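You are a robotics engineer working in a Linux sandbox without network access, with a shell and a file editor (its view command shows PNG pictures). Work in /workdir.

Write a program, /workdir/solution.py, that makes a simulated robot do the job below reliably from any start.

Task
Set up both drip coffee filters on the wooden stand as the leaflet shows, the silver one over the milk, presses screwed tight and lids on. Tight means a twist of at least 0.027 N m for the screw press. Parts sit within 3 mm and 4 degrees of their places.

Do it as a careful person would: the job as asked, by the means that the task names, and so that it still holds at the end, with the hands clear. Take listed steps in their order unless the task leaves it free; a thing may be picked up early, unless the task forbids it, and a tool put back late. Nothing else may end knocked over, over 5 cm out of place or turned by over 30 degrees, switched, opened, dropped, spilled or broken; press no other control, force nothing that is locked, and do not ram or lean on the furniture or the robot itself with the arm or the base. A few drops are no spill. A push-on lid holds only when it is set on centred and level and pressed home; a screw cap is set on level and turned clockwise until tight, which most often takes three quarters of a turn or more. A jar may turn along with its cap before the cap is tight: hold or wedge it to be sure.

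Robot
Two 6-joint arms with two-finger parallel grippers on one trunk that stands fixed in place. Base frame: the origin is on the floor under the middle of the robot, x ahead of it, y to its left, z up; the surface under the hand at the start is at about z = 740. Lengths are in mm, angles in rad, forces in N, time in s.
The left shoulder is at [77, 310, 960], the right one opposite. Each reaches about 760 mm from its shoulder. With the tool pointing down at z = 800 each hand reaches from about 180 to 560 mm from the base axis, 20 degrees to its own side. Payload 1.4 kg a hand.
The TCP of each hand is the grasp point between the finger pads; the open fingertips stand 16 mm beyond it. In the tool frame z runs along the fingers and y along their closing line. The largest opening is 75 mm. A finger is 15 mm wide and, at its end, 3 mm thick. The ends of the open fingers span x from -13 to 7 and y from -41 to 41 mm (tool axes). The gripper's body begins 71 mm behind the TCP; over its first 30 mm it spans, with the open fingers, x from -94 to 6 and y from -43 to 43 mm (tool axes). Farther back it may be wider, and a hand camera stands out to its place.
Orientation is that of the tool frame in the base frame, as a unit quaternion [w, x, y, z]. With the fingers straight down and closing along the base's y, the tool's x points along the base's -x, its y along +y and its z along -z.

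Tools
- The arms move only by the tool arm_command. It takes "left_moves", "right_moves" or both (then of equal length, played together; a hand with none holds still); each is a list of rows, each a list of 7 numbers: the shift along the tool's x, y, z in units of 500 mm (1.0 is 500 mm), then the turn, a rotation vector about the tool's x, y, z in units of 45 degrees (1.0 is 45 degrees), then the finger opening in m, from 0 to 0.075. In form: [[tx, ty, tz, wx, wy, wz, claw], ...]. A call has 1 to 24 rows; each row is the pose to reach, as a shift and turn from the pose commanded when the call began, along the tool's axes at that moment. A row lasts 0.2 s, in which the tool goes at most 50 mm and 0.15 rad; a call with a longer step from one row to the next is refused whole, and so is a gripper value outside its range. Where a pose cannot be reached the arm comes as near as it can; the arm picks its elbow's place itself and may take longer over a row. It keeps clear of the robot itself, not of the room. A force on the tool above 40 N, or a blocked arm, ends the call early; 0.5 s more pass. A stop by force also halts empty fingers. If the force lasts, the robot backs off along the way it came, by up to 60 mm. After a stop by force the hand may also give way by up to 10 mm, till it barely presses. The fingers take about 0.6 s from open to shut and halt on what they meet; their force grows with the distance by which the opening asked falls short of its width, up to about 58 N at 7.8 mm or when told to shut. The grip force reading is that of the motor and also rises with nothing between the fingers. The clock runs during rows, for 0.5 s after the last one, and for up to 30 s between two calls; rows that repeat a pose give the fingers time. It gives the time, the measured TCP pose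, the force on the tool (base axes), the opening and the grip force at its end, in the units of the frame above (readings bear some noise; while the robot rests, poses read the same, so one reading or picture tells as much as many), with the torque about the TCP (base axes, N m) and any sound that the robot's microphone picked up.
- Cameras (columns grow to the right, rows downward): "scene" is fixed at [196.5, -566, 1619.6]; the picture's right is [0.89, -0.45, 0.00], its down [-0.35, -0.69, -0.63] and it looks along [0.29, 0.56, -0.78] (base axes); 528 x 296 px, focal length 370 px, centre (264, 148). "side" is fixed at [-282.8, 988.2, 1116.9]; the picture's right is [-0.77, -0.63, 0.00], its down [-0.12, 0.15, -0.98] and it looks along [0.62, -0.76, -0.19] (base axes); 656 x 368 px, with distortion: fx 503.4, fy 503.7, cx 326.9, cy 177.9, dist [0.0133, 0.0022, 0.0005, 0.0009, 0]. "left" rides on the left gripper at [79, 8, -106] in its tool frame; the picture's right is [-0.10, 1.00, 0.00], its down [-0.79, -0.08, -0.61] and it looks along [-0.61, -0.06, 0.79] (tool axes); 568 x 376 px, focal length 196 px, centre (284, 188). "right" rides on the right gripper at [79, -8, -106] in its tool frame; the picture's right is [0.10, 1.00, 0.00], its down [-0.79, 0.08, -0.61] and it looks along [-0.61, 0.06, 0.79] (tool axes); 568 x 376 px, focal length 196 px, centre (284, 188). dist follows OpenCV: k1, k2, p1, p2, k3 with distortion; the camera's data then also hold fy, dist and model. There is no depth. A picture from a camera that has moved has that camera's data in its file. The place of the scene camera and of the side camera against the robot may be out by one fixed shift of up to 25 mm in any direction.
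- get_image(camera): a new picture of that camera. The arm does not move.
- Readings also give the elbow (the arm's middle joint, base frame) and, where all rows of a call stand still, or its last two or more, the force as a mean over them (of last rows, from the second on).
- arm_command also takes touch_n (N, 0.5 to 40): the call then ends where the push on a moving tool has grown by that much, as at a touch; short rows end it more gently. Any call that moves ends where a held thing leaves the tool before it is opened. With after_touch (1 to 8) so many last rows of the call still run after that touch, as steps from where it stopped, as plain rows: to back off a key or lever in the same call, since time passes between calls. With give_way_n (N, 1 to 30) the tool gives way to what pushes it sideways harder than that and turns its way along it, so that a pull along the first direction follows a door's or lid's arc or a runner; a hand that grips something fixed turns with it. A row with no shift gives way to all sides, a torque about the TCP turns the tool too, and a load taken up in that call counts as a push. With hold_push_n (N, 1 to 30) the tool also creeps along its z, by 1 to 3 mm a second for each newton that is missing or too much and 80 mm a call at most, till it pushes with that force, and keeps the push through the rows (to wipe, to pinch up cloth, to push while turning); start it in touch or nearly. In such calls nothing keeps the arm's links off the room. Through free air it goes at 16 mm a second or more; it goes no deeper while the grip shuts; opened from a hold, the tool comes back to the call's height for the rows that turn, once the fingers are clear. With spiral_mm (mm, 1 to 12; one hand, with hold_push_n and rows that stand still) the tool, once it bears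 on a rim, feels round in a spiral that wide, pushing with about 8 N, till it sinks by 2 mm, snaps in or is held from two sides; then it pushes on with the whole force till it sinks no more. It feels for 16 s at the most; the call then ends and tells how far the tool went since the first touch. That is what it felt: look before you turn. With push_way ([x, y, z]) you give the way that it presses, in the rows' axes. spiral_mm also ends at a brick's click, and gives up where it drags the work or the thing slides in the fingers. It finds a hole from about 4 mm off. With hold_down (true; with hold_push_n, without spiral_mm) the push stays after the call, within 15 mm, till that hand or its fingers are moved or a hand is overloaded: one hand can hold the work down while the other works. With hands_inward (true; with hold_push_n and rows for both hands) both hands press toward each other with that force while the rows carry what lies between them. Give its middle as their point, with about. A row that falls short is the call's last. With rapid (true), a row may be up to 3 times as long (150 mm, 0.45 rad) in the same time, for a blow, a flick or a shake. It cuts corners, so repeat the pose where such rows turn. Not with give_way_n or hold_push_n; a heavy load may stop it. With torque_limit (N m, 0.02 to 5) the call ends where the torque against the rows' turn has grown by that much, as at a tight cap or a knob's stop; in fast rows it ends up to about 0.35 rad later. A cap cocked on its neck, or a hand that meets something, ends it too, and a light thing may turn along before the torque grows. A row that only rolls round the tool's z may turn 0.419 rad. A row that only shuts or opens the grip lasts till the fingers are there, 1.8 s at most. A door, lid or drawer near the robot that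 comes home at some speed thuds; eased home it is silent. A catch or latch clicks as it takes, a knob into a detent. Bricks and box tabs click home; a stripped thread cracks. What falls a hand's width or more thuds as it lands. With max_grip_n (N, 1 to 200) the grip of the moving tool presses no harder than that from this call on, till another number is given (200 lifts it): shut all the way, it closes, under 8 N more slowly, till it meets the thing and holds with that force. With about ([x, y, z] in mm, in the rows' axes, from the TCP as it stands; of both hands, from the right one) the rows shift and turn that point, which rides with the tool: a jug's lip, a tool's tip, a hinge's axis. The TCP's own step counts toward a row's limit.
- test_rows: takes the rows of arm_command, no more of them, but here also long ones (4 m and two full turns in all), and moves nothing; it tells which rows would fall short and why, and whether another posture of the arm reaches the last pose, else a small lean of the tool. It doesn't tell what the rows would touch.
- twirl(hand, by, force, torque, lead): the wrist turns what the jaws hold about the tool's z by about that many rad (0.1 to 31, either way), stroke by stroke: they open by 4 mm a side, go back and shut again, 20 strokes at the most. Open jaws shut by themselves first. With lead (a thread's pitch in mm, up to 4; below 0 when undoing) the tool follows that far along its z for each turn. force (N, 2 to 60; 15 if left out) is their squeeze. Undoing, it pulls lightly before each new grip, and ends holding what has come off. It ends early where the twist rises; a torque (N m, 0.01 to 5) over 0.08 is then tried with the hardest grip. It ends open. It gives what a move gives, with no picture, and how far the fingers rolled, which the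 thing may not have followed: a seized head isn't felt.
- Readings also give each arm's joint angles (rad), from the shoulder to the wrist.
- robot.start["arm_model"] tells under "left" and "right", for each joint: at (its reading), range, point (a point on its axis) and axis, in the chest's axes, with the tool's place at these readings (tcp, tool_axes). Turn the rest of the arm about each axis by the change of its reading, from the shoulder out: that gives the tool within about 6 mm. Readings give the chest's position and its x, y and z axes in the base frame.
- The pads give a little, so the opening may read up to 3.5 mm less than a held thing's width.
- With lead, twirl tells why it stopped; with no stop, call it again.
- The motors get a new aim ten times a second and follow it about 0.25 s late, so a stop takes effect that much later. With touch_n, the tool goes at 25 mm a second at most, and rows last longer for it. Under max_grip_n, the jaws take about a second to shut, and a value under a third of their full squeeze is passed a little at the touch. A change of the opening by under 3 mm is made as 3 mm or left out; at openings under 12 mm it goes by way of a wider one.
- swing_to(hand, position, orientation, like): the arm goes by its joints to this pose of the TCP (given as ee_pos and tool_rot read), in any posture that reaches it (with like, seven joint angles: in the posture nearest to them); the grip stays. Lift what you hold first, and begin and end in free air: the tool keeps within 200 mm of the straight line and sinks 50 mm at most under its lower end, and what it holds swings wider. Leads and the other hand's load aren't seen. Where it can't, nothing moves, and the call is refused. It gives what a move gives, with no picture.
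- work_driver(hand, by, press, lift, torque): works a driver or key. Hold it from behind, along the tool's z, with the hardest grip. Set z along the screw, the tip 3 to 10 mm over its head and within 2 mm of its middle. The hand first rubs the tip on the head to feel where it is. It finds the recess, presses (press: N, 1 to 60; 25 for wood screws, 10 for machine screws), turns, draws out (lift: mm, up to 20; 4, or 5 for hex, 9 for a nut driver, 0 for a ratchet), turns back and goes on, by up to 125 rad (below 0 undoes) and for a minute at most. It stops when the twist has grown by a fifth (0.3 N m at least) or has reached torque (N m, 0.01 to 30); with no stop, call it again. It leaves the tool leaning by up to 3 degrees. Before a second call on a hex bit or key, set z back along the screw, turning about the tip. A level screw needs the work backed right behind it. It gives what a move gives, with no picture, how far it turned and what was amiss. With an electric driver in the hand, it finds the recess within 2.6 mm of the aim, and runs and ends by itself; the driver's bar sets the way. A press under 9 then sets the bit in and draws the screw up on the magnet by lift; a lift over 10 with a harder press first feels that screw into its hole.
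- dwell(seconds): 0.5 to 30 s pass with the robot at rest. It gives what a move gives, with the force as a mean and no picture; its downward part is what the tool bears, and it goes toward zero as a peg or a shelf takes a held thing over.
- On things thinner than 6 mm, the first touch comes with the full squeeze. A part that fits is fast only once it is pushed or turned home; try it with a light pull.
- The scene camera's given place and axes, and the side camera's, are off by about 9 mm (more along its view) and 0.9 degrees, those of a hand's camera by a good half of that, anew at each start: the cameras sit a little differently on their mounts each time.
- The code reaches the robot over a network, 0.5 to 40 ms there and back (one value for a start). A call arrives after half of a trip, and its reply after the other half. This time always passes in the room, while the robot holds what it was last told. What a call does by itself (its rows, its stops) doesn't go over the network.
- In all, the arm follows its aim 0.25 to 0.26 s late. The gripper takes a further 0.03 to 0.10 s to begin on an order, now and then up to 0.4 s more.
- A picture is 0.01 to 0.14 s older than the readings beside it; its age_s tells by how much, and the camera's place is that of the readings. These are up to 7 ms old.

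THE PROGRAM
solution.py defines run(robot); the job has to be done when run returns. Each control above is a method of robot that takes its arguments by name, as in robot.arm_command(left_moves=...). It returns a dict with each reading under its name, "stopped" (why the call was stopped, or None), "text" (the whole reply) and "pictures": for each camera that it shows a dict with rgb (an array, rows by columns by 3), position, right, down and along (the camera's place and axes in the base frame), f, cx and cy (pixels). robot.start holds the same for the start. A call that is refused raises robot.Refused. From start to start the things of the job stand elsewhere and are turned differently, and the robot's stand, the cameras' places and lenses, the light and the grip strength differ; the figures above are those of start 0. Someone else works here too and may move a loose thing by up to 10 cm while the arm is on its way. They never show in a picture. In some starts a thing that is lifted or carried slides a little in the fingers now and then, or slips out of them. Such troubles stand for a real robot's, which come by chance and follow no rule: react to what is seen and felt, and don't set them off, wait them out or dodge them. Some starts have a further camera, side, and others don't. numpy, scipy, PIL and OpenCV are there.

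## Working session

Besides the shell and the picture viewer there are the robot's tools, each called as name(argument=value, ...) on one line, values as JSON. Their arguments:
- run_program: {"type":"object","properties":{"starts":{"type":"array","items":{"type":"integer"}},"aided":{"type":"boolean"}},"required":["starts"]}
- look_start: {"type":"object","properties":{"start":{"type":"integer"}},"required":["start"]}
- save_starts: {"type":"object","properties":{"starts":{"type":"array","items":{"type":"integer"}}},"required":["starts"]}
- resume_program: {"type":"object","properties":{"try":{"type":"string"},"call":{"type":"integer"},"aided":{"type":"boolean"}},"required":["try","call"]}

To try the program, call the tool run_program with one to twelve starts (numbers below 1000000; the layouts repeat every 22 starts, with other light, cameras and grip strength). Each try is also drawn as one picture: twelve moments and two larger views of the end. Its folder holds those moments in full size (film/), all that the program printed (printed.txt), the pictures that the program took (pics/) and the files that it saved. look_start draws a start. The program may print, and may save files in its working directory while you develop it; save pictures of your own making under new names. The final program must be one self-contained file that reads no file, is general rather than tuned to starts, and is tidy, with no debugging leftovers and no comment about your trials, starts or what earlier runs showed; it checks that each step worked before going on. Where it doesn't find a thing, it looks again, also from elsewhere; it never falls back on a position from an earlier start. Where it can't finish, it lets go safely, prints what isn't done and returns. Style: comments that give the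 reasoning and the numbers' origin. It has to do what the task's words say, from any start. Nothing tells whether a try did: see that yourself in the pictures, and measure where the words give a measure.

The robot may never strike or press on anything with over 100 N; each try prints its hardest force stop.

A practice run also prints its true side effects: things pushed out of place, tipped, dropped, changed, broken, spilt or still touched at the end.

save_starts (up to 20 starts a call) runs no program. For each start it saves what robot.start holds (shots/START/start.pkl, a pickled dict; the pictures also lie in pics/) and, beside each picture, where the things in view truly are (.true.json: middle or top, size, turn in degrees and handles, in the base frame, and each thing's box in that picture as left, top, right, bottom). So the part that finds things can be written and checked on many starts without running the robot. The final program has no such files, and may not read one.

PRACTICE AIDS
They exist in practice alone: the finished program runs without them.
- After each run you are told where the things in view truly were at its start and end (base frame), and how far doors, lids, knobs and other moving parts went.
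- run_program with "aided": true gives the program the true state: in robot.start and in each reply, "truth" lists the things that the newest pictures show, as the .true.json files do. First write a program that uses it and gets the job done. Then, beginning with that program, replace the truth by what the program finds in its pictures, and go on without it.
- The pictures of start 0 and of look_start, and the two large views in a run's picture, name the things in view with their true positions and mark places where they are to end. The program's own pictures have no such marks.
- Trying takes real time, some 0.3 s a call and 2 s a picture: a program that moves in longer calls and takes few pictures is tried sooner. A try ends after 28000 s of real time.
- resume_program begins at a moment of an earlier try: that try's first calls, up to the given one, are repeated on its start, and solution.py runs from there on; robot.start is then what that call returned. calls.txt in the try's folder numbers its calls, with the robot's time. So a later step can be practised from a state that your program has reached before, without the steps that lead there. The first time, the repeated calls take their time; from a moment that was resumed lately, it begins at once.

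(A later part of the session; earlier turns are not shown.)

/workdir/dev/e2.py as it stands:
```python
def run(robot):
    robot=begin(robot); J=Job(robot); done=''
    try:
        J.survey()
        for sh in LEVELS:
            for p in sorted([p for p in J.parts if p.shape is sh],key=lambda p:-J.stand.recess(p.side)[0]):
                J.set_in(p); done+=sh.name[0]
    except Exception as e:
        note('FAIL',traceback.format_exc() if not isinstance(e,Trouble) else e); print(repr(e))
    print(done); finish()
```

run_program(starts=[12,13,14], aided=true)

```text
start 12: the program ran to its end; ended at 87 s after 58 calls; force stops 0; side effects: none; picture: runs/018_start12/film.png
truly, at the start (base frame, mm): wooden coffee stand middle [527.0, -26.0, 750.0], turned 156.0 degrees; glass of condensed milk middle [633.0, 173.0, 789.0], turned 143.0 degrees; silver filter saucer middle [523.0, -211.0, 756.0], turned 78.0 degrees; silver filter chamber middle [637.0, 298.0, 774.0], turned 173.0 degrees; silver filter lid middle [520.0, 397.0, 760.0], turned 26.0 degrees; empty coffee tumbler middle [709.0, -298.0, 787.0], turned 145.0 degrees; red filter saucer middle [478.0, 181.0, 756.0], turned -78.0 degrees; red filter chamber middle [603.0, -401.0, 774.0], turned 161.0 degrees; red filter lid middle [451.0, -384.0, 760.0], turned 91.0 degrees; screw press middle [462.0, 297.0, 764.0], turned -127.0 degrees; screw press middle [504.0, -310.0, 764.0], turned -142.0 degrees; blue washing trug middle [585.0, -567.0, 782.0], turned 180.0 degrees; yellow t-shirt middle [594.0, -570.0, 777.0], its own corners (two of the hem, then the upper outer ends) [[590.0, -491.0, 746.0], [598.0, -563.0, 746.0], [496.0, -619.0, 746.0], [671.0, -516.0, 746.0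]], the middle of its top edge [571.0, -654.0, 750.0], 21% lying open; coffee glass board middle [556.0, 290.0, 744.0], turned -98.0 degrees; drip filter board middle [572.0, -312.0, 744.0], turned -90.0 degrees
truly, at the end (base frame, mm): wooden coffee stand middle [527.0, -26.0, 750.0], turned 156.0 degrees; glass of condensed milk middle [633.0, 173.0, 789.0], turned 143.0 degrees; silver filter saucer middle [523.0, -211.0, 756.0], turned 78.0 degrees; silver filter chamber middle [637.0, 298.0, 774.0], turned 173.0 degrees; silver filter lid middle [520.0, 397.0, 760.0], turned 26.0 degrees; empty coffee tumbler middle [709.0, -298.0, 787.0], turned 145.0 degrees; red filter saucer middle [478.0, 181.0, 756.0], turned -78.0 degrees; red filter chamber middle [603.0, -401.0, 774.0], turned 161.0 degrees; red filter lid middle [451.0, -384.0, 760.0], turned 91.0 degrees; screw press middle [462.0, 297.0, 764.0], turned -127.0 degrees; screw press middle [504.0, -310.0, 764.0], turned -142.0 degrees; drip filter board middle [572.0, -312.0, 744.0], turned -90.0 degrees; yellow t-shirt middle [594.0, -570.0, 777.0], its own corners (two of the hem, then the upper outer ends) [[590.0, -491.0, 746.0], [598.0, -563.0, 746.0], [496.0, -619.0, 746.0], [671.0, -516.0, 746.0]], the middle of its top edge [571.0, -654.0, 750.0], 21% lying open; blue washing trug middle [585.0, -567.0, 782.0], turned 180.0 degrees; coffee glass board middle [556.0, 290.0, 744.0], turned -98.0 degrees
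Trouble("the fingers didn't come to the red filter's glass")

start 13: the program ran to its end; ended at 145 s after 98 calls; force stops 0; side effects: none; picture: runs/018_start13/film.png
truly, at the start (base frame, mm): wooden coffee stand middle [531.0, 34.0, 750.0], turned 59.0 degrees; glass of condensed milk middle [641.0, 297.0, 789.0], turned -82.0 degrees; silver filter saucer middle [480.0, -178.0, 756.0], turned -117.0 degrees; silver filter chamber middle [489.0, 378.0, 774.0], turned -60.0 degrees; silver filter lid middle [510.0, 482.0, 760.0], turned 130.0 degrees; empty coffee tumbler middle [650.0, -162.0, 789.0], turned 159.0 degrees; red filter saucer middle [486.0, 252.0, 756.0], turned 45.0 degrees; red filter chamber middle [664.0, -329.0, 774.0], turned 146.0 degrees; red filter lid middle [482.0, -334.0, 760.0], turned 10.0 degrees; screw press middle [601.0, 367.0, 764.0], turned -99.0 degrees; screw press middle [577.0, -302.0, 764.0], turned -44.0 degrees; coffee glass board middle [556.0, 360.0, 744.0], turned -82.0 degrees; blue washing trug middle [585.0, -517.0, 782.0], turned 180.0 degrees; yellow t-shirt middle [594.0, -520.0, 777.0], its own corners (two of the hem, then the upper outer ends) [[590.0, -441.0, 746.0], [598.0, -513.0, 746.0], [496.0, -569.0, 746.0], [671.0, -466.0, 746.0]], the middle of its top edge [571.0, -604.0, 750.0], 21% lying open; drip filter board middle [572.0, -262.0, 744.0], turned -90.0 degrees
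truly, at the end (base frame, mm): wooden coffee stand middle [531.0, 34.0, 750.0], turned 59.0 degrees; glass of condensed milk middle [562.0, 86.0, 792.0], turned -105.0 degrees; silver filter saucer middle [480.0, -178.0, 756.0], turned -117.0 degrees; silver filter chamber middle [489.0, 378.0, 774.0], turned -60.0 degrees; silver filter lid middle [510.0, 482.0, 760.0], turned 130.0 degrees; empty coffee tumbler middle [499.0, -17.0, 792.0], turned 179.0 degrees; red filter saucer middle [486.0, 252.0, 756.0], turned 45.0 degrees; red filter chamber middle [664.0, -329.0, 774.0], turned 146.0 degrees; red filter lid middle [482.0, -334.0, 760.0], turned 10.0 degrees; screw press middle [601.0, 367.0, 764.0], turned -99.0 degrees; screw press middle [577.0, -302.0, 764.0], turned -44.0 degrees; drip filter board middle [572.0, -262.0, 744.0], turned -90.0 degrees; blue washing trug middle [585.0, -517.0, 782.0], turned 180.0 degrees; yellow t-shirt middle [594.0, -520.0, 777.0], its own corners (two of the hem, then the upper outer ends) [[590.0, -441.0, 746.0], [598.0, -513.0, 746.0], [496.0, -569.0, 746.0], [671.0, -466.0, 746.0]], the middle of its top edge [571.0, -604.0, 750.0], 21% lying open
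Lost("the silver filter's saucer isn't where it was")
gg

start 14: the program ran to its end; ended at 152 s after 107 calls; force stops 0; side effects: none; picture: runs/018_start14/film.png
truly, at the start (base frame, mm): wooden coffee stand middle [530.0, 25.0, 750.0], turned -77.0 degrees; glass of condensed milk middle [582.0, 203.0, 789.0], turned -111.0 degrees; silver filter saucer middle [437.0, -218.0, 754.0], turned -37.0 degrees; silver filter chamber middle [654.0, 408.0, 774.0], turned -44.0 degrees; silver filter lid middle [557.0, 432.0, 760.0], turned 137.0 degrees; empty coffee tumbler middle [583.0, -229.0, 789.0], turned 41.0 degrees; red filter saucer middle [525.0, 318.0, 756.0], turned -52.0 degrees; red filter chamber middle [658.0, -331.0, 774.0], turned -44.0 degrees; red filter lid middle [468.0, -360.0, 760.0], turned 121.0 degrees; screw press middle [631.0, 311.0, 764.0], turned 50.0 degrees; screw press middle [565.0, -390.0, 764.0], turned 170.0 degrees; blue washing trug middle [585.0, -567.0, 782.0], turned 180.0 degrees; yellow t-shirt middle [594.0, -570.0, 777.0], its own corners (two of the hem, then the upper outer ends) [[590.0, -491.0, 746.0], [598.0, -563.0, 746.0], [496.0, -619.0, 746.0], [671.0, -516.0, 746.0]], the middle of its top edge [571.0, -654.0, 750.0], 21% lying open; drip filter board middle [572.0, -312.0, 744.0], turned -90.0 degrees; coffee glass board middle [564.0, 314.0, 744.0], turned -91.0 degrees
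truly, at the end (base frame, mm): wooden coffee stand middle [530.0, 25.0, 750.0], turned -77.0 degrees; glass of condensed milk middle [518.0, 84.0, 792.0], turned -126.0 degrees; silver filter saucer middle [437.0, -218.0, 754.0], turned -37.0 degrees; silver filter chamber middle [654.0, 408.0, 774.0], turned -44.0 degrees; silver filter lid middle [557.0, 432.0, 760.0], turned 137.0 degrees; empty coffee tumbler middle [543.0, -35.0, 792.0], turned 62.0 degrees; red filter saucer middle [543.0, -36.0, 835.0], turned -89.0 degrees; red filter chamber middle [658.0, -331.0, 774.0], turned -44.0 degrees; red filter lid middle [468.0, -360.0, 760.0], turned 121.0 degrees; screw press middle [631.0, 311.0, 764.0], turned 50.0 degrees; screw press middle [565.0, -390.0, 764.0], turned 170.0 degrees; drip filter board middle [572.0, -312.0, 744.0], turned -90.0 degrees; drip coffee leaflet middle [818.0, 191.0, 873.0], turned -90.0 degrees; coffee glass board middle [564.0, 314.0, 744.0], turned -91.0 degrees; blue washing trug middle [585.0, -567.0, 782.0], turned 180.0 degrees; yellow t-shirt middle [594.0, -570.0, 777.0], its own corners (two of the hem, then the upper outer ends) [[590.0, -491.0, 746.0], [598.0, -563.0, 746.0], [496.0, -619.0, 746.0], [671.0, -516.0, 746.0]], the middle of its top edge [571.0, -654.0, 750.0], 21% lying open
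Trouble("the red filter's saucer doesn't sit right")
gg
```

```bash
cd /workdir && wc -l src/*.py dev/hook.py dev/e2.py
```

```text
   92 src/a_geometry.py
  241 src/b_things.py
  227 src/c_vision.py
  110 src/d_arm.py
  143 src/e_finding.py
  100 src/f_planning.py
  264 src/g_job.py
   58 dev/hook.py
   10 dev/e2.py
 1245 total
```

```bash
cd /workdir && cat src/a_geometry.py src/b_things.py
```

```text
import copy
import itertools
from dataclasses import dataclass

import cv2
import numpy as np

UP = np.array([0.0, 0.0, 1.0])
TABLE = 740.0
BOARD = 748.0


def rot(vector):
    return cv2.Rodrigues(np.asarray(vector, float))[0]


def rotvec(matrix):
    skew = np.array([matrix[2, 1] - matrix[1, 2], matrix[0, 2] - matrix[2, 0], matrix[1, 0] - matrix[0, 1]]) / 2
    sine = norm(skew)
    return skew if sine < 1e-9 else skew * np.arctan2(sine, (np.trace(matrix) - 1) / 2) / sine


def norm(vector):
    return np.linalg.norm(vector, axis=-1)


def unit(vector):
    return vector / (norm(vector)[..., None] + 1e-12)


def nearest_rotation(matrix):
    u, _, v = np.linalg.svd(matrix)
    return u @ v


def leaning(axis):
    """The shortest turn that takes the vertical to this axis."""
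    return rot(unit(np.cross(UP, axis)) * np.arccos(np.clip(axis[2], -1, 1)))


def facing(yaw, tilt):
    """The tool pointing down, tipped forward by tilt and headed along yaw (degrees), its jaws level."""
    return rot(UP * np.radians(yaw)) @ rot([0, -np.radians(tilt), 0]) @ np.diag([-1.0, 1.0, -1.0])


JOINTS = [0, 1, 3, 4, 5, 6]


class Chain:
    def __init__(self, start, hand):
        model, chest = start["arm_model"][hand], np.array(start["chest position"])
        self.zero = np.array(model["at"])[JOINTS]
        self.low, self.high = np.array(model["range"])[JOINTS].T
        self.points = np.array(model["point"])[JOINTS] + chest
        self.axes = unit(np.array(model["axis"])[JOINTS])
        self.tcp = np.array(model["tcp"]) + chest
        self.tool = nearest_rotation(np.array(model["tool_axes"]).T)
        # Restate the chain with the first joint at 0 and the three wrist axes square to each other.
        square = self.zero.copy()
        square[0], square[4] = 0, np.pi / 2
        self.tcp, self.tool, self.points, self.axes = self.forward(square)
        self.zero = square
        self.wrist = self.points[5] + self.axes[5] * ((self.points[4] - self.points[5]) @ self.axes[5])
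        self.wrist_axes = np.array([self.axes[3], self.axes[4], np.cross(self.axes[3], self.axes[4])]).T

    def forward(self, q):
        turn, shift, points, axes = np.eye(3), np.zeros(3), [], []
        for point, axis, angle in zip(self.points, self.axes, q - self.zero):
            points.append(turn @ point + shift)
            axes.append(turn @ axis)
            turn = turn @ rot(axis * angle)
            shift = points[-1] - turn @ point
        return turn @ self.tcp + shift, turn @ self.tool, np.array(points), np.array(axes)

    def inverse(self, position, tool):
        turn = tool @ self.tool.T
        wrist = position + turn @ (self.wrist - self.tcp) - self.points[0]
        yaw = np.arctan2(wrist[1], wrist[0])
        back = rot(-UP * yaw)
        m = self.wrist_axes.T @ back @ turn @ self.wrist_axes
        pitch, swing, roll = np.arctan2(-m[1, 2], m[2, 2]), np.arcsin(m[0, 2]), np.arctan2(m[0, 1], m[0, 0])
        # Shoulder and elbow make a triangle in the arm's plane, written here as complex numbers z + ix.
        flat = lambda v: complex(v[2], v[0])
        upper, fore = flat(self.points[2] - self.points[1]), flat(self.points[3] - self.points[2])
        goal = flat(back @ wrist + self.points[0] - self.points[1])
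        goal -= flat(self.wrist - self.points[3]) * np.exp(1j * pitch)
        cosine = (abs(goal) ** 2 - abs(upper) ** 2 - abs(fore) ** 2) / (2 * abs(upper) * abs(fore))
        if abs(cosine) > 1:
            return None
        elbow = np.arccos(cosine) - np.angle(fore / upper)
        shoulder = np.angle(goal / (upper + fore * np.exp(1j * elbow)))
        return self.zero + [yaw * self.axes[0, 2], shoulder, elbow, pitch - shoulder - elbow, swing, roll]


@dataclass(eq=False)
class Shape:
    """A round part, measured up from its foot."""

    name: str
    rims: list
    walls: list
    discs: list
    height: float
    rise: float
    entry: float
    grip_height: float
    grip_width: float
    opening: float
    weight: float = 0.3


ALL, NEAR, FAR = 0, 1, -1
GLASS = Shape("glass", rims=[(28.2, 82, ALL), (24.6, 82, ALL), (27.5, 0.5, NEAR)], walls=[(28, 0, 82)], discs=[],
              height=82, rise=0, entry=10, grip_height=58, grip_width=55.5, opening=70, weight=1.6)
SAUCER = Shape("saucer", rims=[(40, 8, FAR), (39.7, 6.4, NEAR), (27.5, 17, FAR), (29.3, 17, NEAR), (29.2, 8.3, NEAR)],
               walls=[(23.5, 0, 6), (40, 6, 8), (29.3, 8, 17)], discs=[(40, 7)],
               height=17, rise=76, entry=6, grip_height=16.5, grip_width=58.8, opening=72)
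CHAMBER = Shape("chamber", rims=[(24.1, 52, ALL), (25.7, 0.4, NEAR)], walls=[(26, 0, 52)], discs=[(26, 0)],
                height=52, rise=8, entry=9, grip_height=34, grip_width=51.5, opening=65)
PRESS = Shape("press", rims=[(21.8, 2, FAR), (21.8, 0, NEAR), (6.8, 33, FAR)],
              walls=[(22, 0, 2), (4.4, 2, 21), (7, 21, 33)], discs=[(22, 1), (7, 32)],
              height=33, rise=21, entry=31, grip_height=28.5, grip_width=13.8, opening=23)
LID = Shape("lid", rims=[(29, 6, FAR), (29, 5, NEAR), (6.2, 24.3, FAR), (6.4, 13.5, NEAR)],
            walls=[(22.5, 0, 5), (29, 5, 6), (6.5, 13, 25)], discs=[(29, 5.5), (18, 9.5), (6.5, 24)],
            height=25, rise=47, entry=5, grip_height=21.5, grip_width=12.8, opening=30)

STAND_HALF = np.array([115.0, 60.0])
STAND_TOP = 761.0
RECESS_FLOOR = 751.0
RECESS_RADIUS = 29.4
RECESS_AT = 60.0


class Unknown:
    """Numbers that the pictures refine: how far they now lie from their prior, and how far they may."""

    def __init__(self, spread):
        self.spread = np.array(spread, float)
        self.value = np.zeros(len(self.spread))


class Thing:
    def __init__(self, position, turn):
        self.put(position, turn, np.zeros(6))

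    def put(self, position, turn, spread, axes=np.eye(3)):
        self.prior, self.axes, self.error = (np.array(position, float), turn), axes, Unknown(spread)

    def renew(self, position, turn, spread):
        """Stay here, but be drawn toward that pose."""
        value = np.concatenate([self.position - position, rotvec(self.turn @ turn.T)])
        self.put(position, turn, spread)
        self.error.value += value * (self.error.spread > 0)

    def loosen(self, spread):
        self.put(self.position, self.turn, spread)

    @property
    def position(self):
        return self.prior[0] + self.axes @ self.error.value[:3]

    @property
    def turn(self):
        return rot(self.axes @ self.error.value[3:]) @ self.prior[1]

    def twists(self):
        return np.vstack([slides(self.axes.T), turns(self.position, self.axes.T)])


def slides(directions):
    return np.hstack([directions, np.zeros_like(directions)])


def turns(points, directions):
    return np.hstack([np.cross(points, directions), directions])


def line(start, end, count):
    share = (np.arange(count) + 0.5)[:, None] / count
    return np.hstack([start + share * np.subtract(end, start), np.tile(unit(np.subtract(end, start)), (count, 1))])


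def arc(radius, height, start, end, count):
    angle = start + (end - start) * (np.arange(count) + 0.5) / count
    c, s, zero = np.cos(angle), np.sin(angle), np.zeros(count)
    return np.array([radius * c, radius * s, zero + height, -s, c, zero]).T


def outline(shape, distance, step):
    """Points and tangents of the edges seen from this distance along x, one every step mm."""
    pieces = []
    for radius, height, side in shape.rims:
        graze = np.arccos(radius / max(distance, radius))
        start, end = {ALL: (0, 2 * np.pi), NEAR: (-graze, graze), FAR: (graze, 2 * np.pi - graze)}[side]
        pieces.append(arc(radius, height, start, end, int(np.ceil(radius * (end - start) / step))))
    for radius, low, high in shape.walls:
        if high - low > 7:
            x = radius ** 2 / max(distance, radius)
            for y in np.sqrt(radius ** 2 - x ** 2) * np.array([1, -1]):
                pieces.append(line([x, y, low], [x, y, high], int(np.ceil((high - low) / step))))
    return pieces


def toward(eye, position, axis):
    """Axes with z along the part's axis and x toward the eye, and the eye's distance from that axis."""
    across = np.cross(axis, eye - position)
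    y = unit(across)
    return np.stack([np.cross(y, axis), y, axis + 0 * y], -1), norm(across)


def beyond(a, b):
    """The distance from a square corner, from the distances outside of its two faces; below 0 inside."""
    return np.hypot(np.maximum(a, 0), np.maximum(b, 0)) + np.minimum(np.maximum(a, b), 0)


class Part(Thing):
    def __init__(self, name, shape, position=np.zeros(3), axis=UP):
        super().__init__(position, leaning(axis))
        self.name, self.shape = name, shape
        self.below, self.seated = None, False

    @property
    def axis(self):
        return self.turn[:, 2]

    @property
    def lean(self):
        return np.degrees(np.arccos(min(self.axis[2], 1)))

    def edges(self, eye, step):
        frame, distance = toward(eye, self.position, self.axis)
        local = np.vstack(outline(self.shape, distance, step))
        return self.position + local[:, :3] @ frame.T, local[:, 3:] @ frame.T

    def distance(self, points):
        local = (points - self.position) @ self.turn
        out, up = norm(local[..., :2]), local[..., 2]
        return np.min([beyond(out - radius, np.maximum(low - up, up - high)) for radius, low, high in self.shape.walls], 0)

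    def may_hide(self, eye, thing):
        aside = norm(np.cross(unit(thing.position - eye), self.position - eye))
        return self.shape is not GLASS and (aside < 130 or isinstance(thing, Stand))

    def hides(self, eye, points):
        hidden = np.zeros(len(points), bool)
        start, way = (points - self.position) @ self.turn, unit(eye - points) @ self.turn
        for radius, height in self.shape.discs:
            far = (height - start[:, 2]) / (way[:, 2] + 1e-9)
            hidden |= (far > 1) & (norm(start[:, :2] + far[:, None] * way[:, :2]) < radius - 0.5)
        a, b = (way[:, :2] ** 2).sum(1), (start[:, :2] * way[:, :2]).sum(1)
        for radius, low, high in self.shape.walls:
            square = b ** 2 - a * ((start[:, :2] ** 2).sum(1) - (radius - 0.3) ** 2)
            for sign in (1, -1):
                far = (sign * np.sqrt(abs(square)) - b) / a
                height = start[:, 2] + far * way[:, 2]
                hidden |= (square > 0) & (far > 1) & (height > low) & (height < high) & (far < norm(eye - points))
        return hidden


class Box(Thing):
    def __init__(self, centre, yaw, half, top):
        super().__init__([*centre, TABLE], rot(UP * yaw))
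        self.half, self.top = np.array(half), top

    def distance(self, points):
        outside = abs((points - self.position) @ self.turn)[..., :2] - self.half
        return beyond(beyond(outside[..., 0], outside[..., 1]), points[..., 2] - self.top)


class Stand(Box):
    name = "stand"

    def __init__(self, centre, yaw):
        super().__init__(centre, yaw, STAND_HALF, STAND_TOP)

    def recess(self, side):
        return self.position + self.turn @ [side * RECESS_AT, 0, RECESS_FLOOR - TABLE]

    def edges(self, eye, step):
        eye, top = (eye - self.position) @ self.turn, STAND_TOP - TABLE
        corners = STAND_HALF * [[1, 1], [-1, 1], [-1, -1], [1, -1]]
        pieces = [arc(RECESS_RADIUS, top, 0, 2 * np.pi, int(185 / step)) + [x, 0, 0, 0, 0, 0]
                  for x in (RECESS_AT, -RECESS_AT)]
        for a, b in zip(corners, np.roll(corners, -1, 0)):
            seen = (eye[:2] - a) @ unit(a + b) > 0
            for height in (top, 1.2) if seen else (top,):
                pieces.append(line([*a, height], [*b, height], int(norm(b - a) / step / 2)))
        local = np.vstack(pieces)
        return self.position + local[:, :3] @ self.turn.T, local[:, 3:] @ self.turn.T

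    def may_hide(self, eye, thing):
        return thing is not self

    def hides(self, eye, points):
        local = (points - self.position) @ self.turn
        return (abs(local[:, :2]) < STAND_HALF - 1).all(1) & (local[:, 2] < STAND_TOP - TABLE - 0.5)


# One finger in the tool frame, y counted from its inner face.
FINGER_BACK = np.array([[6.5, 2.2, 13.5], [6.5, 7.1, -12.5], [6.5, 24.0, -52.0]])
FINGER_FACE = np.array([[-6.0, 0, 11.5], [-14.0, 0, 3.0], [-26.0, 0, -14.5]])
FINGER_HULL = np.array([[7, 0, 16], [7, 3, 16], [-8, 0, 16], [-8, 3, 16], [7, 8, -13], [7, 0, -62], [7, 27, -62],
                        [-62, 0, -62], [-62, 27, -62]], float)
PALM_HULL = np.array([[x, y, z] for x in (7, -94) for y in (-62, 62) for z in (-58, -130)], float)


def on_finger(points, side, opening):
    return (points + [0, opening / 2, 0]) * [1, side, 1]


def finger_edges(opening):
    pieces = []
    for side in (1, -1):
        for corners in (FINGER_BACK, FINGER_FACE):
            corners = on_finger(corners, side, opening)
            pieces += [line(a, b, int(norm(b - a) / 3)) for a, b in zip(corners, corners[1:])]
    return np.vstack(pieces)


def grid(*steps):
    return np.stack(np.meshgrid(*steps, indexing="ij"), -1).reshape(-1, len(steps))


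def hand_balls(opening):
    """The hand as balls in the tool frame, one row of x, y, z and radius each."""
    finger = [[x, y, z, 0] for z in (16, 8, 0, -8, -16, -26, -36, -47, -58)
              for x in np.linspace(7, np.interp(z, [-58, 16], [-60, -8]), 3)
              for y in (opening / 2, opening / 2 + np.interp(z, [-58, -13, 16], [26, 7.5, 3]))]
    rack = grid([-3, -30, -56, -83], [0, 25, opening / 2 + 22], [-72, -92], [11])
    half = np.vstack([finger, rack])
    body = grid([-44], [0], [-115, -150, -190, -230], [48])
    camera = [[30, 0, -125, 12], [55, 0, -122, 12], [85, 5, -113, 19], [85, -5, -113, 19]]
    return np.vstack([half, half * [1, -1, 1, 1], body, camera])
```

```bash
cd /workdir && cat src/c_vision.py src/d_arm.py
```

```text
class Hand:
    """How one arm and its camera truly lie against their readings."""

    def __init__(self, start, name):
        self.name, self.chain = name, Chain(start, name)
        self.side = 1 if name == "left" else -1
        position, tool = self.chain.forward(np.array(start["arm_model"][name]["at"])[JOINTS])[:2]
        eye, look = camera_of(start["pictures"][name])
        self.mount = (eye - position) @ tool, tool.T @ look
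        self.mount_shift = np.zeros(3)
        self.error = Unknown([0.006] * 3 + [0.05] * 3 + [15] * 3 + [0.5] * 3 + [0.006] * 3)

    def forward(self, q):
        position, tool, points, axes = self.chain.forward(q + self.error.value[:6])
        return position + self.error.value[6:9], tool, points + self.error.value[6:9], axes

    def inverse(self, position, tool):
        q = self.chain.inverse(position - self.error.value[6:9], tool)
        return None if q is None else q - self.error.value[:6]

    def camera(self, position, tool):
        value = self.error.value
        return position + tool @ (self.mount[0] + self.mount_shift + value[9:12]), tool @ rot(value[12:]) @ self.mount[1]


def camera_of(picture):
    axes = np.array([picture["right"], picture["down"], picture["along"]], float)
    return np.array(picture["position"], float), nearest_rotation(axes.T)


def sample(image, pixels):
    flat = (pixels.reshape(-1, 2) - 0.5).astype(np.float32)
    # remap takes at most 32767 rows or columns.
    padded = np.vstack([flat, np.zeros((256 - len(flat) % 256, 2), np.float32)]).reshape(-1, 256, 2)
    values = cv2.remap(image, padded, None, cv2.INTER_LINEAR, borderMode=cv2.BORDER_REPLICATE)
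    return values.reshape(padded.shape[0] * 256, -1)[:len(flat)].reshape(pixels.shape[:-1] + (values[0, 0].size,))


class View:
    def __init__(self, hand, picture, opening):
        self.hand, self.opening = hand, opening
        self.focal, self.centre = picture["f"], np.array([picture["cx"], picture["cy"]])
        self.image = cv2.GaussianBlur(picture["rgb"].astype(np.float32), (0, 0), 0.6)
        eye, look = camera_of(picture)
        tool = look @ hand.mount[1].T
        self.q = hand.chain.inverse(eye - tool @ hand.mount[0], tool)
        self.error = Unknown([0.003, 0.002, 0.002, 0.003, 0.003, 0.003])
        self.others = []
        self.update()
        self.mask_hand()

    def update(self):
        self.position, self.tool, points, axes = self.hand.forward(self.q + self.error.value)
        self.eye, self.look = self.hand.camera(self.position, self.tool)
        self.joint_twists = turns(points, axes)
        self.hand_twists = np.vstack([self.joint_twists, slides(np.eye(3)), slides(self.tool.T),
                                      turns(self.eye, self.tool.T)])

    def mask_hand(self):
        self.free, self.field = np.ones(self.image.shape[:2], np.uint8), None
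        for hull in (PALM_HULL, on_finger(FINGER_HULL, 1, self.opening), on_finger(FINGER_HULL, -1, self.opening)):
            pixels = self.project(self.position + hull @ self.tool.T)[0]
            cv2.fillConvexPoly(self.free, cv2.convexHull(pixels.astype(np.int32)), 0)
        self.free = cv2.erode(self.free, np.ones((7, 7), np.uint8), borderValue=0)

    def project(self, points):
        local = (points - self.eye) @ self.look
        depth = np.maximum(local[..., 2], 1)
        return local[..., :2] / depth[..., None] * self.focal + self.centre, depth

    def ground(self, pixels, height):
        rays = np.hstack([(pixels - self.centre) / self.focal, np.ones((len(pixels), 1))]) @ self.look.T
        return self.eye + rays * ((height - self.eye[2]) / np.minimum(rays[:, 2], -1e-6))[:, None]

    def shows(self, pixels):
        index = np.clip(pixels, 0, np.array(self.free.shape[::-1]) - 1).astype(int)
        return self.free[index[..., 1], index[..., 0]] > 0

    def colours(self, points):
        pixels = self.project(points)[0]
        return sample(self.image, pixels), self.shows(pixels)

    def normals(self, points, tangents):
        pixels, depth = self.project(points)
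        along = unit(self.project(points + 0.1 * tangents)[0] - pixels)
        return pixels, along[..., ::-1] * [1, -1], depth

    def find_edges(self, pixels, normals, reach):
        steps = np.arange(-reach - 1, reach + 1.1, 0.5)
        lines = pixels[:, None] + normals[:, None] * steps[:, None]
        profile = sum(sample(self.image, lines + normals[:, None, ::-1] * [k, -k]) for k in (-1, 0, 1)) / 3
        slope = norm(profile[:, 2:] - profile[:, :-2])
        before, here, after, steps = slope[:, :-2], slope[:, 1:-1], slope[:, 2:], steps[2:-2]
        merit = ((here > before) & (here >= after)) * np.sqrt(here) * np.exp(-(steps / reach) ** 2)
        best = np.arange(len(pixels)), merit.argmax(1)
        bend = np.minimum(before[best] - 2 * here[best] + after[best], -1e-6)
        offset = steps[best[1]] + 0.25 * (before[best] - after[best]) / bend
        strength = np.where(merit[best] > 0, here[best], 0)
        return pixels + normals * np.where(strength > 0, offset, 0)[:, None], strength ** 2 / (strength ** 2 + 8 ** 2)

    def directions(self, blur, others):
        """The direction of the edge near each pixel as a doubled angle, scaled by how sure it is, and the mask."""
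        if self.field is None:
            across, down = (cv2.Sobel(self.image, cv2.CV_32F, *way, scale=1 / 8) for way in ((1, 0), (0, 1)))
            xx, yy, xy = (across * across).sum(2), (down * down).sum(2), (across * down).sum(2)
            sure = self.free / (xx + yy + 6 ** 2)
            self.field = np.dstack([(yy - xx) * sure, -2 * xy * sure, self.free])
        field = self.field.copy()
        for other in others:
            pixels, depth = self.project(other.edges(self.eye, 8)[0])
            if depth.min() > 20:
                hull = cv2.convexHull(pixels.astype(np.int32))
                cv2.fillConvexPoly(field, hull, 0)
                cv2.polylines(field, [hull], True, 0, 3)
        return cv2.GaussianBlur(field, (0, 0), blur)

    def misfit(self, points, targets, normals):
        pixels, depth = self.project(points)
        inward = -((pixels - self.centre) * normals).sum(1, keepdims=True)
        pull = np.hstack([normals * self.focal, inward]) @ self.look.T / depth[:, None]
        return ((pixels - targets) * normals).sum(1), np.hstack([pull, np.cross(points, pull)])


def match(view, thing, others, reach):
    """The thing's edges that the view can show, in the thing's own axes, and where the picture has them."""
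    points, tangents = thing.edges(view.eye, 3.5 * norm(view.eye - thing.position) / view.focal)
    pixels, normals, _ = view.normals(points, tangents)
    keep = view.shows(pixels)
    for other in [*others, *view.others]:
        if keep.any() and other.may_hide(view.eye, thing):
            keep &= ~other.hides(view.eye, points)
    targets, weights = view.find_edges(pixels[keep], normals[keep], reach)
    return (points[keep] - thing.position) @ thing.turn, targets, normals[keep], weights


def adjust(matches, owners, scales):
    """Gauss-Newton steps on the owners' errors. An edge that misses by over scale pixels counts less and less."""
    unknowns = [owner.error for owner in owners]
    ends = np.cumsum([len(unknown.value) for unknown in unknowns])
    where = {owner: np.arange(end - len(owner.error.value), end) for owner, end in zip(owners, ends)}
    stiffness = 1 / np.maximum(np.concatenate([unknown.spread for unknown in unknowns]), 1e-5) ** 2
    for scale in scales:
        normal = np.diag(stiffness)
        gradient = stiffness * np.concatenate([unknown.value for unknown in unknowns])
        for view, thing, local, targets, normals, weights in matches:
            miss, wrench = view.misfit(thing.position + local @ thing.turn.T, targets, normals)
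            weights = weights / (1 + (miss / scale) ** 2) / (2 * min(scale, 1)) ** 2
            moves = {thing: thing.twists(), view: -view.joint_twists, view.hand: -view.hand_twists}
            index = np.concatenate([where[owner] for owner in moves if owner in where])
            jacobian = wrench @ np.vstack([moves[owner] for owner in moves if owner in where]).T
            normal[np.ix_(index, index)] += (jacobian.T * weights) @ jacobian
            gradient[index] += jacobian.T @ (weights * miss)
        step = np.linalg.solve(normal, -gradient)
        for owner in owners:
            owner.error.value += step[where[owner]]
        for view in {found[0] for found in matches}:
            view.update()


def fit(views, things, reaches, others=(), also=(), still=False):
    """Draw the things' edges onto the pictures' edges, looking fewer pixels aside each round."""
    for reach in reaches:
        matches = [(view, thing, *match(view, thing, [*things, *others], reach)) for view in views for thing in things]
        matches = [found for found in matches if len(found[2])]
        adjust(matches, [*things, *also], [0.2 + reach / 6] * (0 if still else 3))
    for thing in things:
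        thing.agreement, thing.points_seen = 0.0, sum(len(found[2]) for found in matches if found[1] is thing)
    for view, thing, local, targets, normals, weights in matches:
        miss = view.misfit(thing.position + local @ thing.turn.T, targets, normals)[0]
        thing.agreement += (weights * np.exp(-miss ** 2 / 2)).sum() / thing.points_seen


def likeness(views, shape, positions, axes, blur, others=()):
    """For each of many poses, how well the pictures' edges run along the shape's: about 0 by chance, 1 at best."""
    total = np.zeros((2, len(positions), len(outline(shape, 100, 10))))
    for view in views:
        frames, distances = toward(view.eye, positions, axes)
        field, size = view.directions(blur, others), norm(view.eye - positions.mean(0)) / view.focal
        pieces = outline(shape, max(np.median(distances), 50), max(4 * size, 5))
        local = np.vstack(pieces).astype(np.float32)
        means = np.repeat(np.diag([1 / len(piece) for piece in pieces]), [len(piece) for piece in pieces], 0)
        frames, origins = (frames.transpose(0, 2, 1) @ view.look).astype(np.float32), (positions - view.eye) @ view.look
        for first in range(0, len(positions), 1000):
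            some = slice(first, first + 1000)
            points = local[:, :3] @ frames[some] + origins[some, None].astype(np.float32)
            tangents = local[:, 3:] @ frames[some]
            flat = points[..., :2] / np.maximum(points[..., 2:], 1)
            along = (tangents[..., :2] - flat * tangents[..., 2:]).view(np.complex64)[..., 0]
            seen = sample(field, flat * np.float32(view.focal) + view.centre.astype(np.float32))
            doubled = along * along / (abs(along) ** 2 + 1e-9)
            total[:, some] += np.array([seen[..., 0] * doubled.real + seen[..., 1] * doubled.imag, seen[..., 2]]) @ means
    # Each rim and wall counts alike, and by the root of its score, so that one long straight edge can't carry a shape.
    weights = total[1] + 0.1 * len(views)
    scores = np.maximum(total[0] / weights, 0)
    weights *= np.sqrt([len(piece) for piece in pieces])
    return (np.sqrt(scores) * weights).sum(1) / weights.sum(1)


def fit_camera_mount(views):
    """Shift the camera on its mount till the fingers' outline lies where these pictures, all with one opening, have it."""
    hand = views[0].hand
    # The fingers are dark in every picture, the background in few.
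    merged = copy.copy(views[0])
    merged.image = np.sort([view.image.max(2) for view in views], 0)[-2]
    edges = finger_edges(merged.opening)
    points, tangents = merged.position + edges[:, :3] @ merged.tool.T, edges[:, 3:] @ merged.tool.T

    def outline_from(shift):
        return merged.normals(points - merged.tool @ shift, tangents)[:2]

    def contrast(shift):
        pixels, normals = outline_from(shift)
        return abs(sample(merged.image, pixels + 2 * normals) - sample(merged.image, pixels - 2 * normals)).sum()

    shift = np.array(max(itertools.product(np.arange(-18, 19, 3.0), repeat=3), key=contrast))
    for reach in (5, 3, 2, 2):
        pixels, normals = outline_from(shift)
        targets, weights = merged.find_edges(pixels, normals, reach)
        miss, wrench = merged.misfit(points - merged.tool @ shift, targets, normals)
        weights = np.sqrt(weights / (1 + (miss / (reach / 4)) ** 2))
        shift += np.linalg.lstsq(wrench[:, :3] @ merged.tool * weights[:, None], miss * weights, rcond=None)[0]
    hand.mount_shift = shift
    for view in views:
        view.update()
        view.mask_hand()


class Trouble(Exception):
    """A step went wrong in a way that a fresh look and another go may mend."""


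OPEN = 75.0
STIFFNESS = np.array([80, 80, 80, 10, 10, 10]) * 1000.0
FRICTION = np.array([3.6, 4.5, 5.5, 4.6, 5.0, 5.0]) / 1000
FRICTION_PER_REACH = np.array([0, 0.018, 0, 0, 0, 0]) / 1000


def between(start, end, shares):
    turn = rotvec(end[1] @ start[1].T)
    return [(start[0] + (end[0] - start[0]) * share, rot(turn * share) @ start[1]) for share in shares]


def gap(start, end):
    """The way between two poses in mm, with a turn counted at the 300 mm from the fingertips to the wrist."""
    return max(norm(end[0] - start[0]), 300 * norm(rotvec(end[1] @ start[1].T)))


def eased(count):
    share = np.arange(1, count + 1) / count
    return share / 2 + (1 - np.cos(np.pi * share)) / 4


class Arm(Hand):
    def __init__(self, robot, name):
        super().__init__(robot.start, name)
        self.robot, self.reading = robot, robot.start
        self.command = self.q
        self.rest = self.chain.forward(self.q)[:2]
        self.opening = OPEN
        self.lift = 0.0
        self.droop = np.zeros(6)
        self.trim = np.zeros(6)
        self.held = self.hold = None

    def read(self, key):
        return np.array(self.reading[f"{self.name}_{key}"])

    @property
    def q(self):
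        return self.read("joint angles")[JOINTS]

    @property
    def pose(self):
        return self.forward(self.q + self.trim)[:2]

    def bearing(self, point):
        x, y, _ = point - self.chain.points[0]
        return np.degrees(np.arctan2(y, x))

    def solve(self, pose):
        q = self.inverse(*pose)
        inside = q is not None and (q > self.chain.low + 0.06).all() and (q < self.chain.high - 0.06).all()
        return q - self.trim if inside and q[2] > 0.45 else None

    def send(self, commands, **limits):
        for first in range(0, len(commands), 24):
            origin, axes = self.chain.forward(self.command)[:2]
            poses = [self.chain.forward(q)[:2] for q in commands[first:first + 24]]
            rows = [[*((p - origin) @ axes / 500).tolist(), *(rotvec(axes.T @ r) / (np.pi / 4)).tolist(),
                     self.opening / 1000] for p, r in poses]
            self.reading = self.robot.arm_command(**{self.name + "_moves": rows}, **limits)
            self.command = commands[first:first + 24][-1]
            if self.reading["stopped"]:
                self.command = self.q
                raise Trouble(f"the {self.name} arm was stopped: {self.reading['stopped']}")

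    def balance(self, q, lift):
        """The command that holds these joint angles while the hand bears this many N, and the friction about it."""
        position, _, points, axes = self.forward(q)
        torque = np.cross(axes, position - points)[:, 2] * lift
        return q + self.droop + torque / STIFFNESS, FRICTION + FRICTION_PER_REACH * norm((points[3] - points[0])[:2])

    def follow(self, poses, lift=None, free=True):
        lifts = np.linspace(self.lift, self.lift if lift is None else lift, len(poses) + 1)[1:]
        commands, last, way, run = [self.command], self.q, np.zeros(6), np.zeros(6)
        for pose, self.lift in zip(poses, lifts):
            q = self.solve(pose)
            if q is None:
                raise Trouble(f"the {self.name} arm can't reach {pose[0].round()}")
            moves = abs(q - last) > 0.0009
            run = np.where(moves & (np.sign(q - last) != way), 0, run) + moves * abs(q - last)
            way, last = np.where(moves, np.sign(q - last), way), np.where(moves, q, last)
            centre, friction = self.balance(q, self.lift)
            command = centre + way * friction
            rows = int(gap(self.chain.forward(commands[-1]), self.chain.forward(command)) / 42) + 1
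            commands += list(np.linspace(commands[-1], command, rows + 1)[1:])
        self.send(commands[1:] + commands[-1:])
        if free:
            self.droop += np.where(run > 0.004, (q - self.q) / 2, 0)

    def move(self, *stops, speed=30.0, **how):
        poses = [self.pose]
        for stop in stops:
            rows = gap(poses[-1], stop) / speed
            poses += between(poses[-1], stop, eased(int(rows + 2.5)))
        self.follow(poses[1:], **how)

    def grip(self, opening, **limits):
        self.send([self.balance(self.q, self.lift)[0]])
        self.opening = opening
        self.send([self.command], **limits)

    def look(self):
        picture = self.robot.get_image(camera=self.name)["pictures"][self.name]
        return View(self, picture, float(self.read("grip_width")))
```

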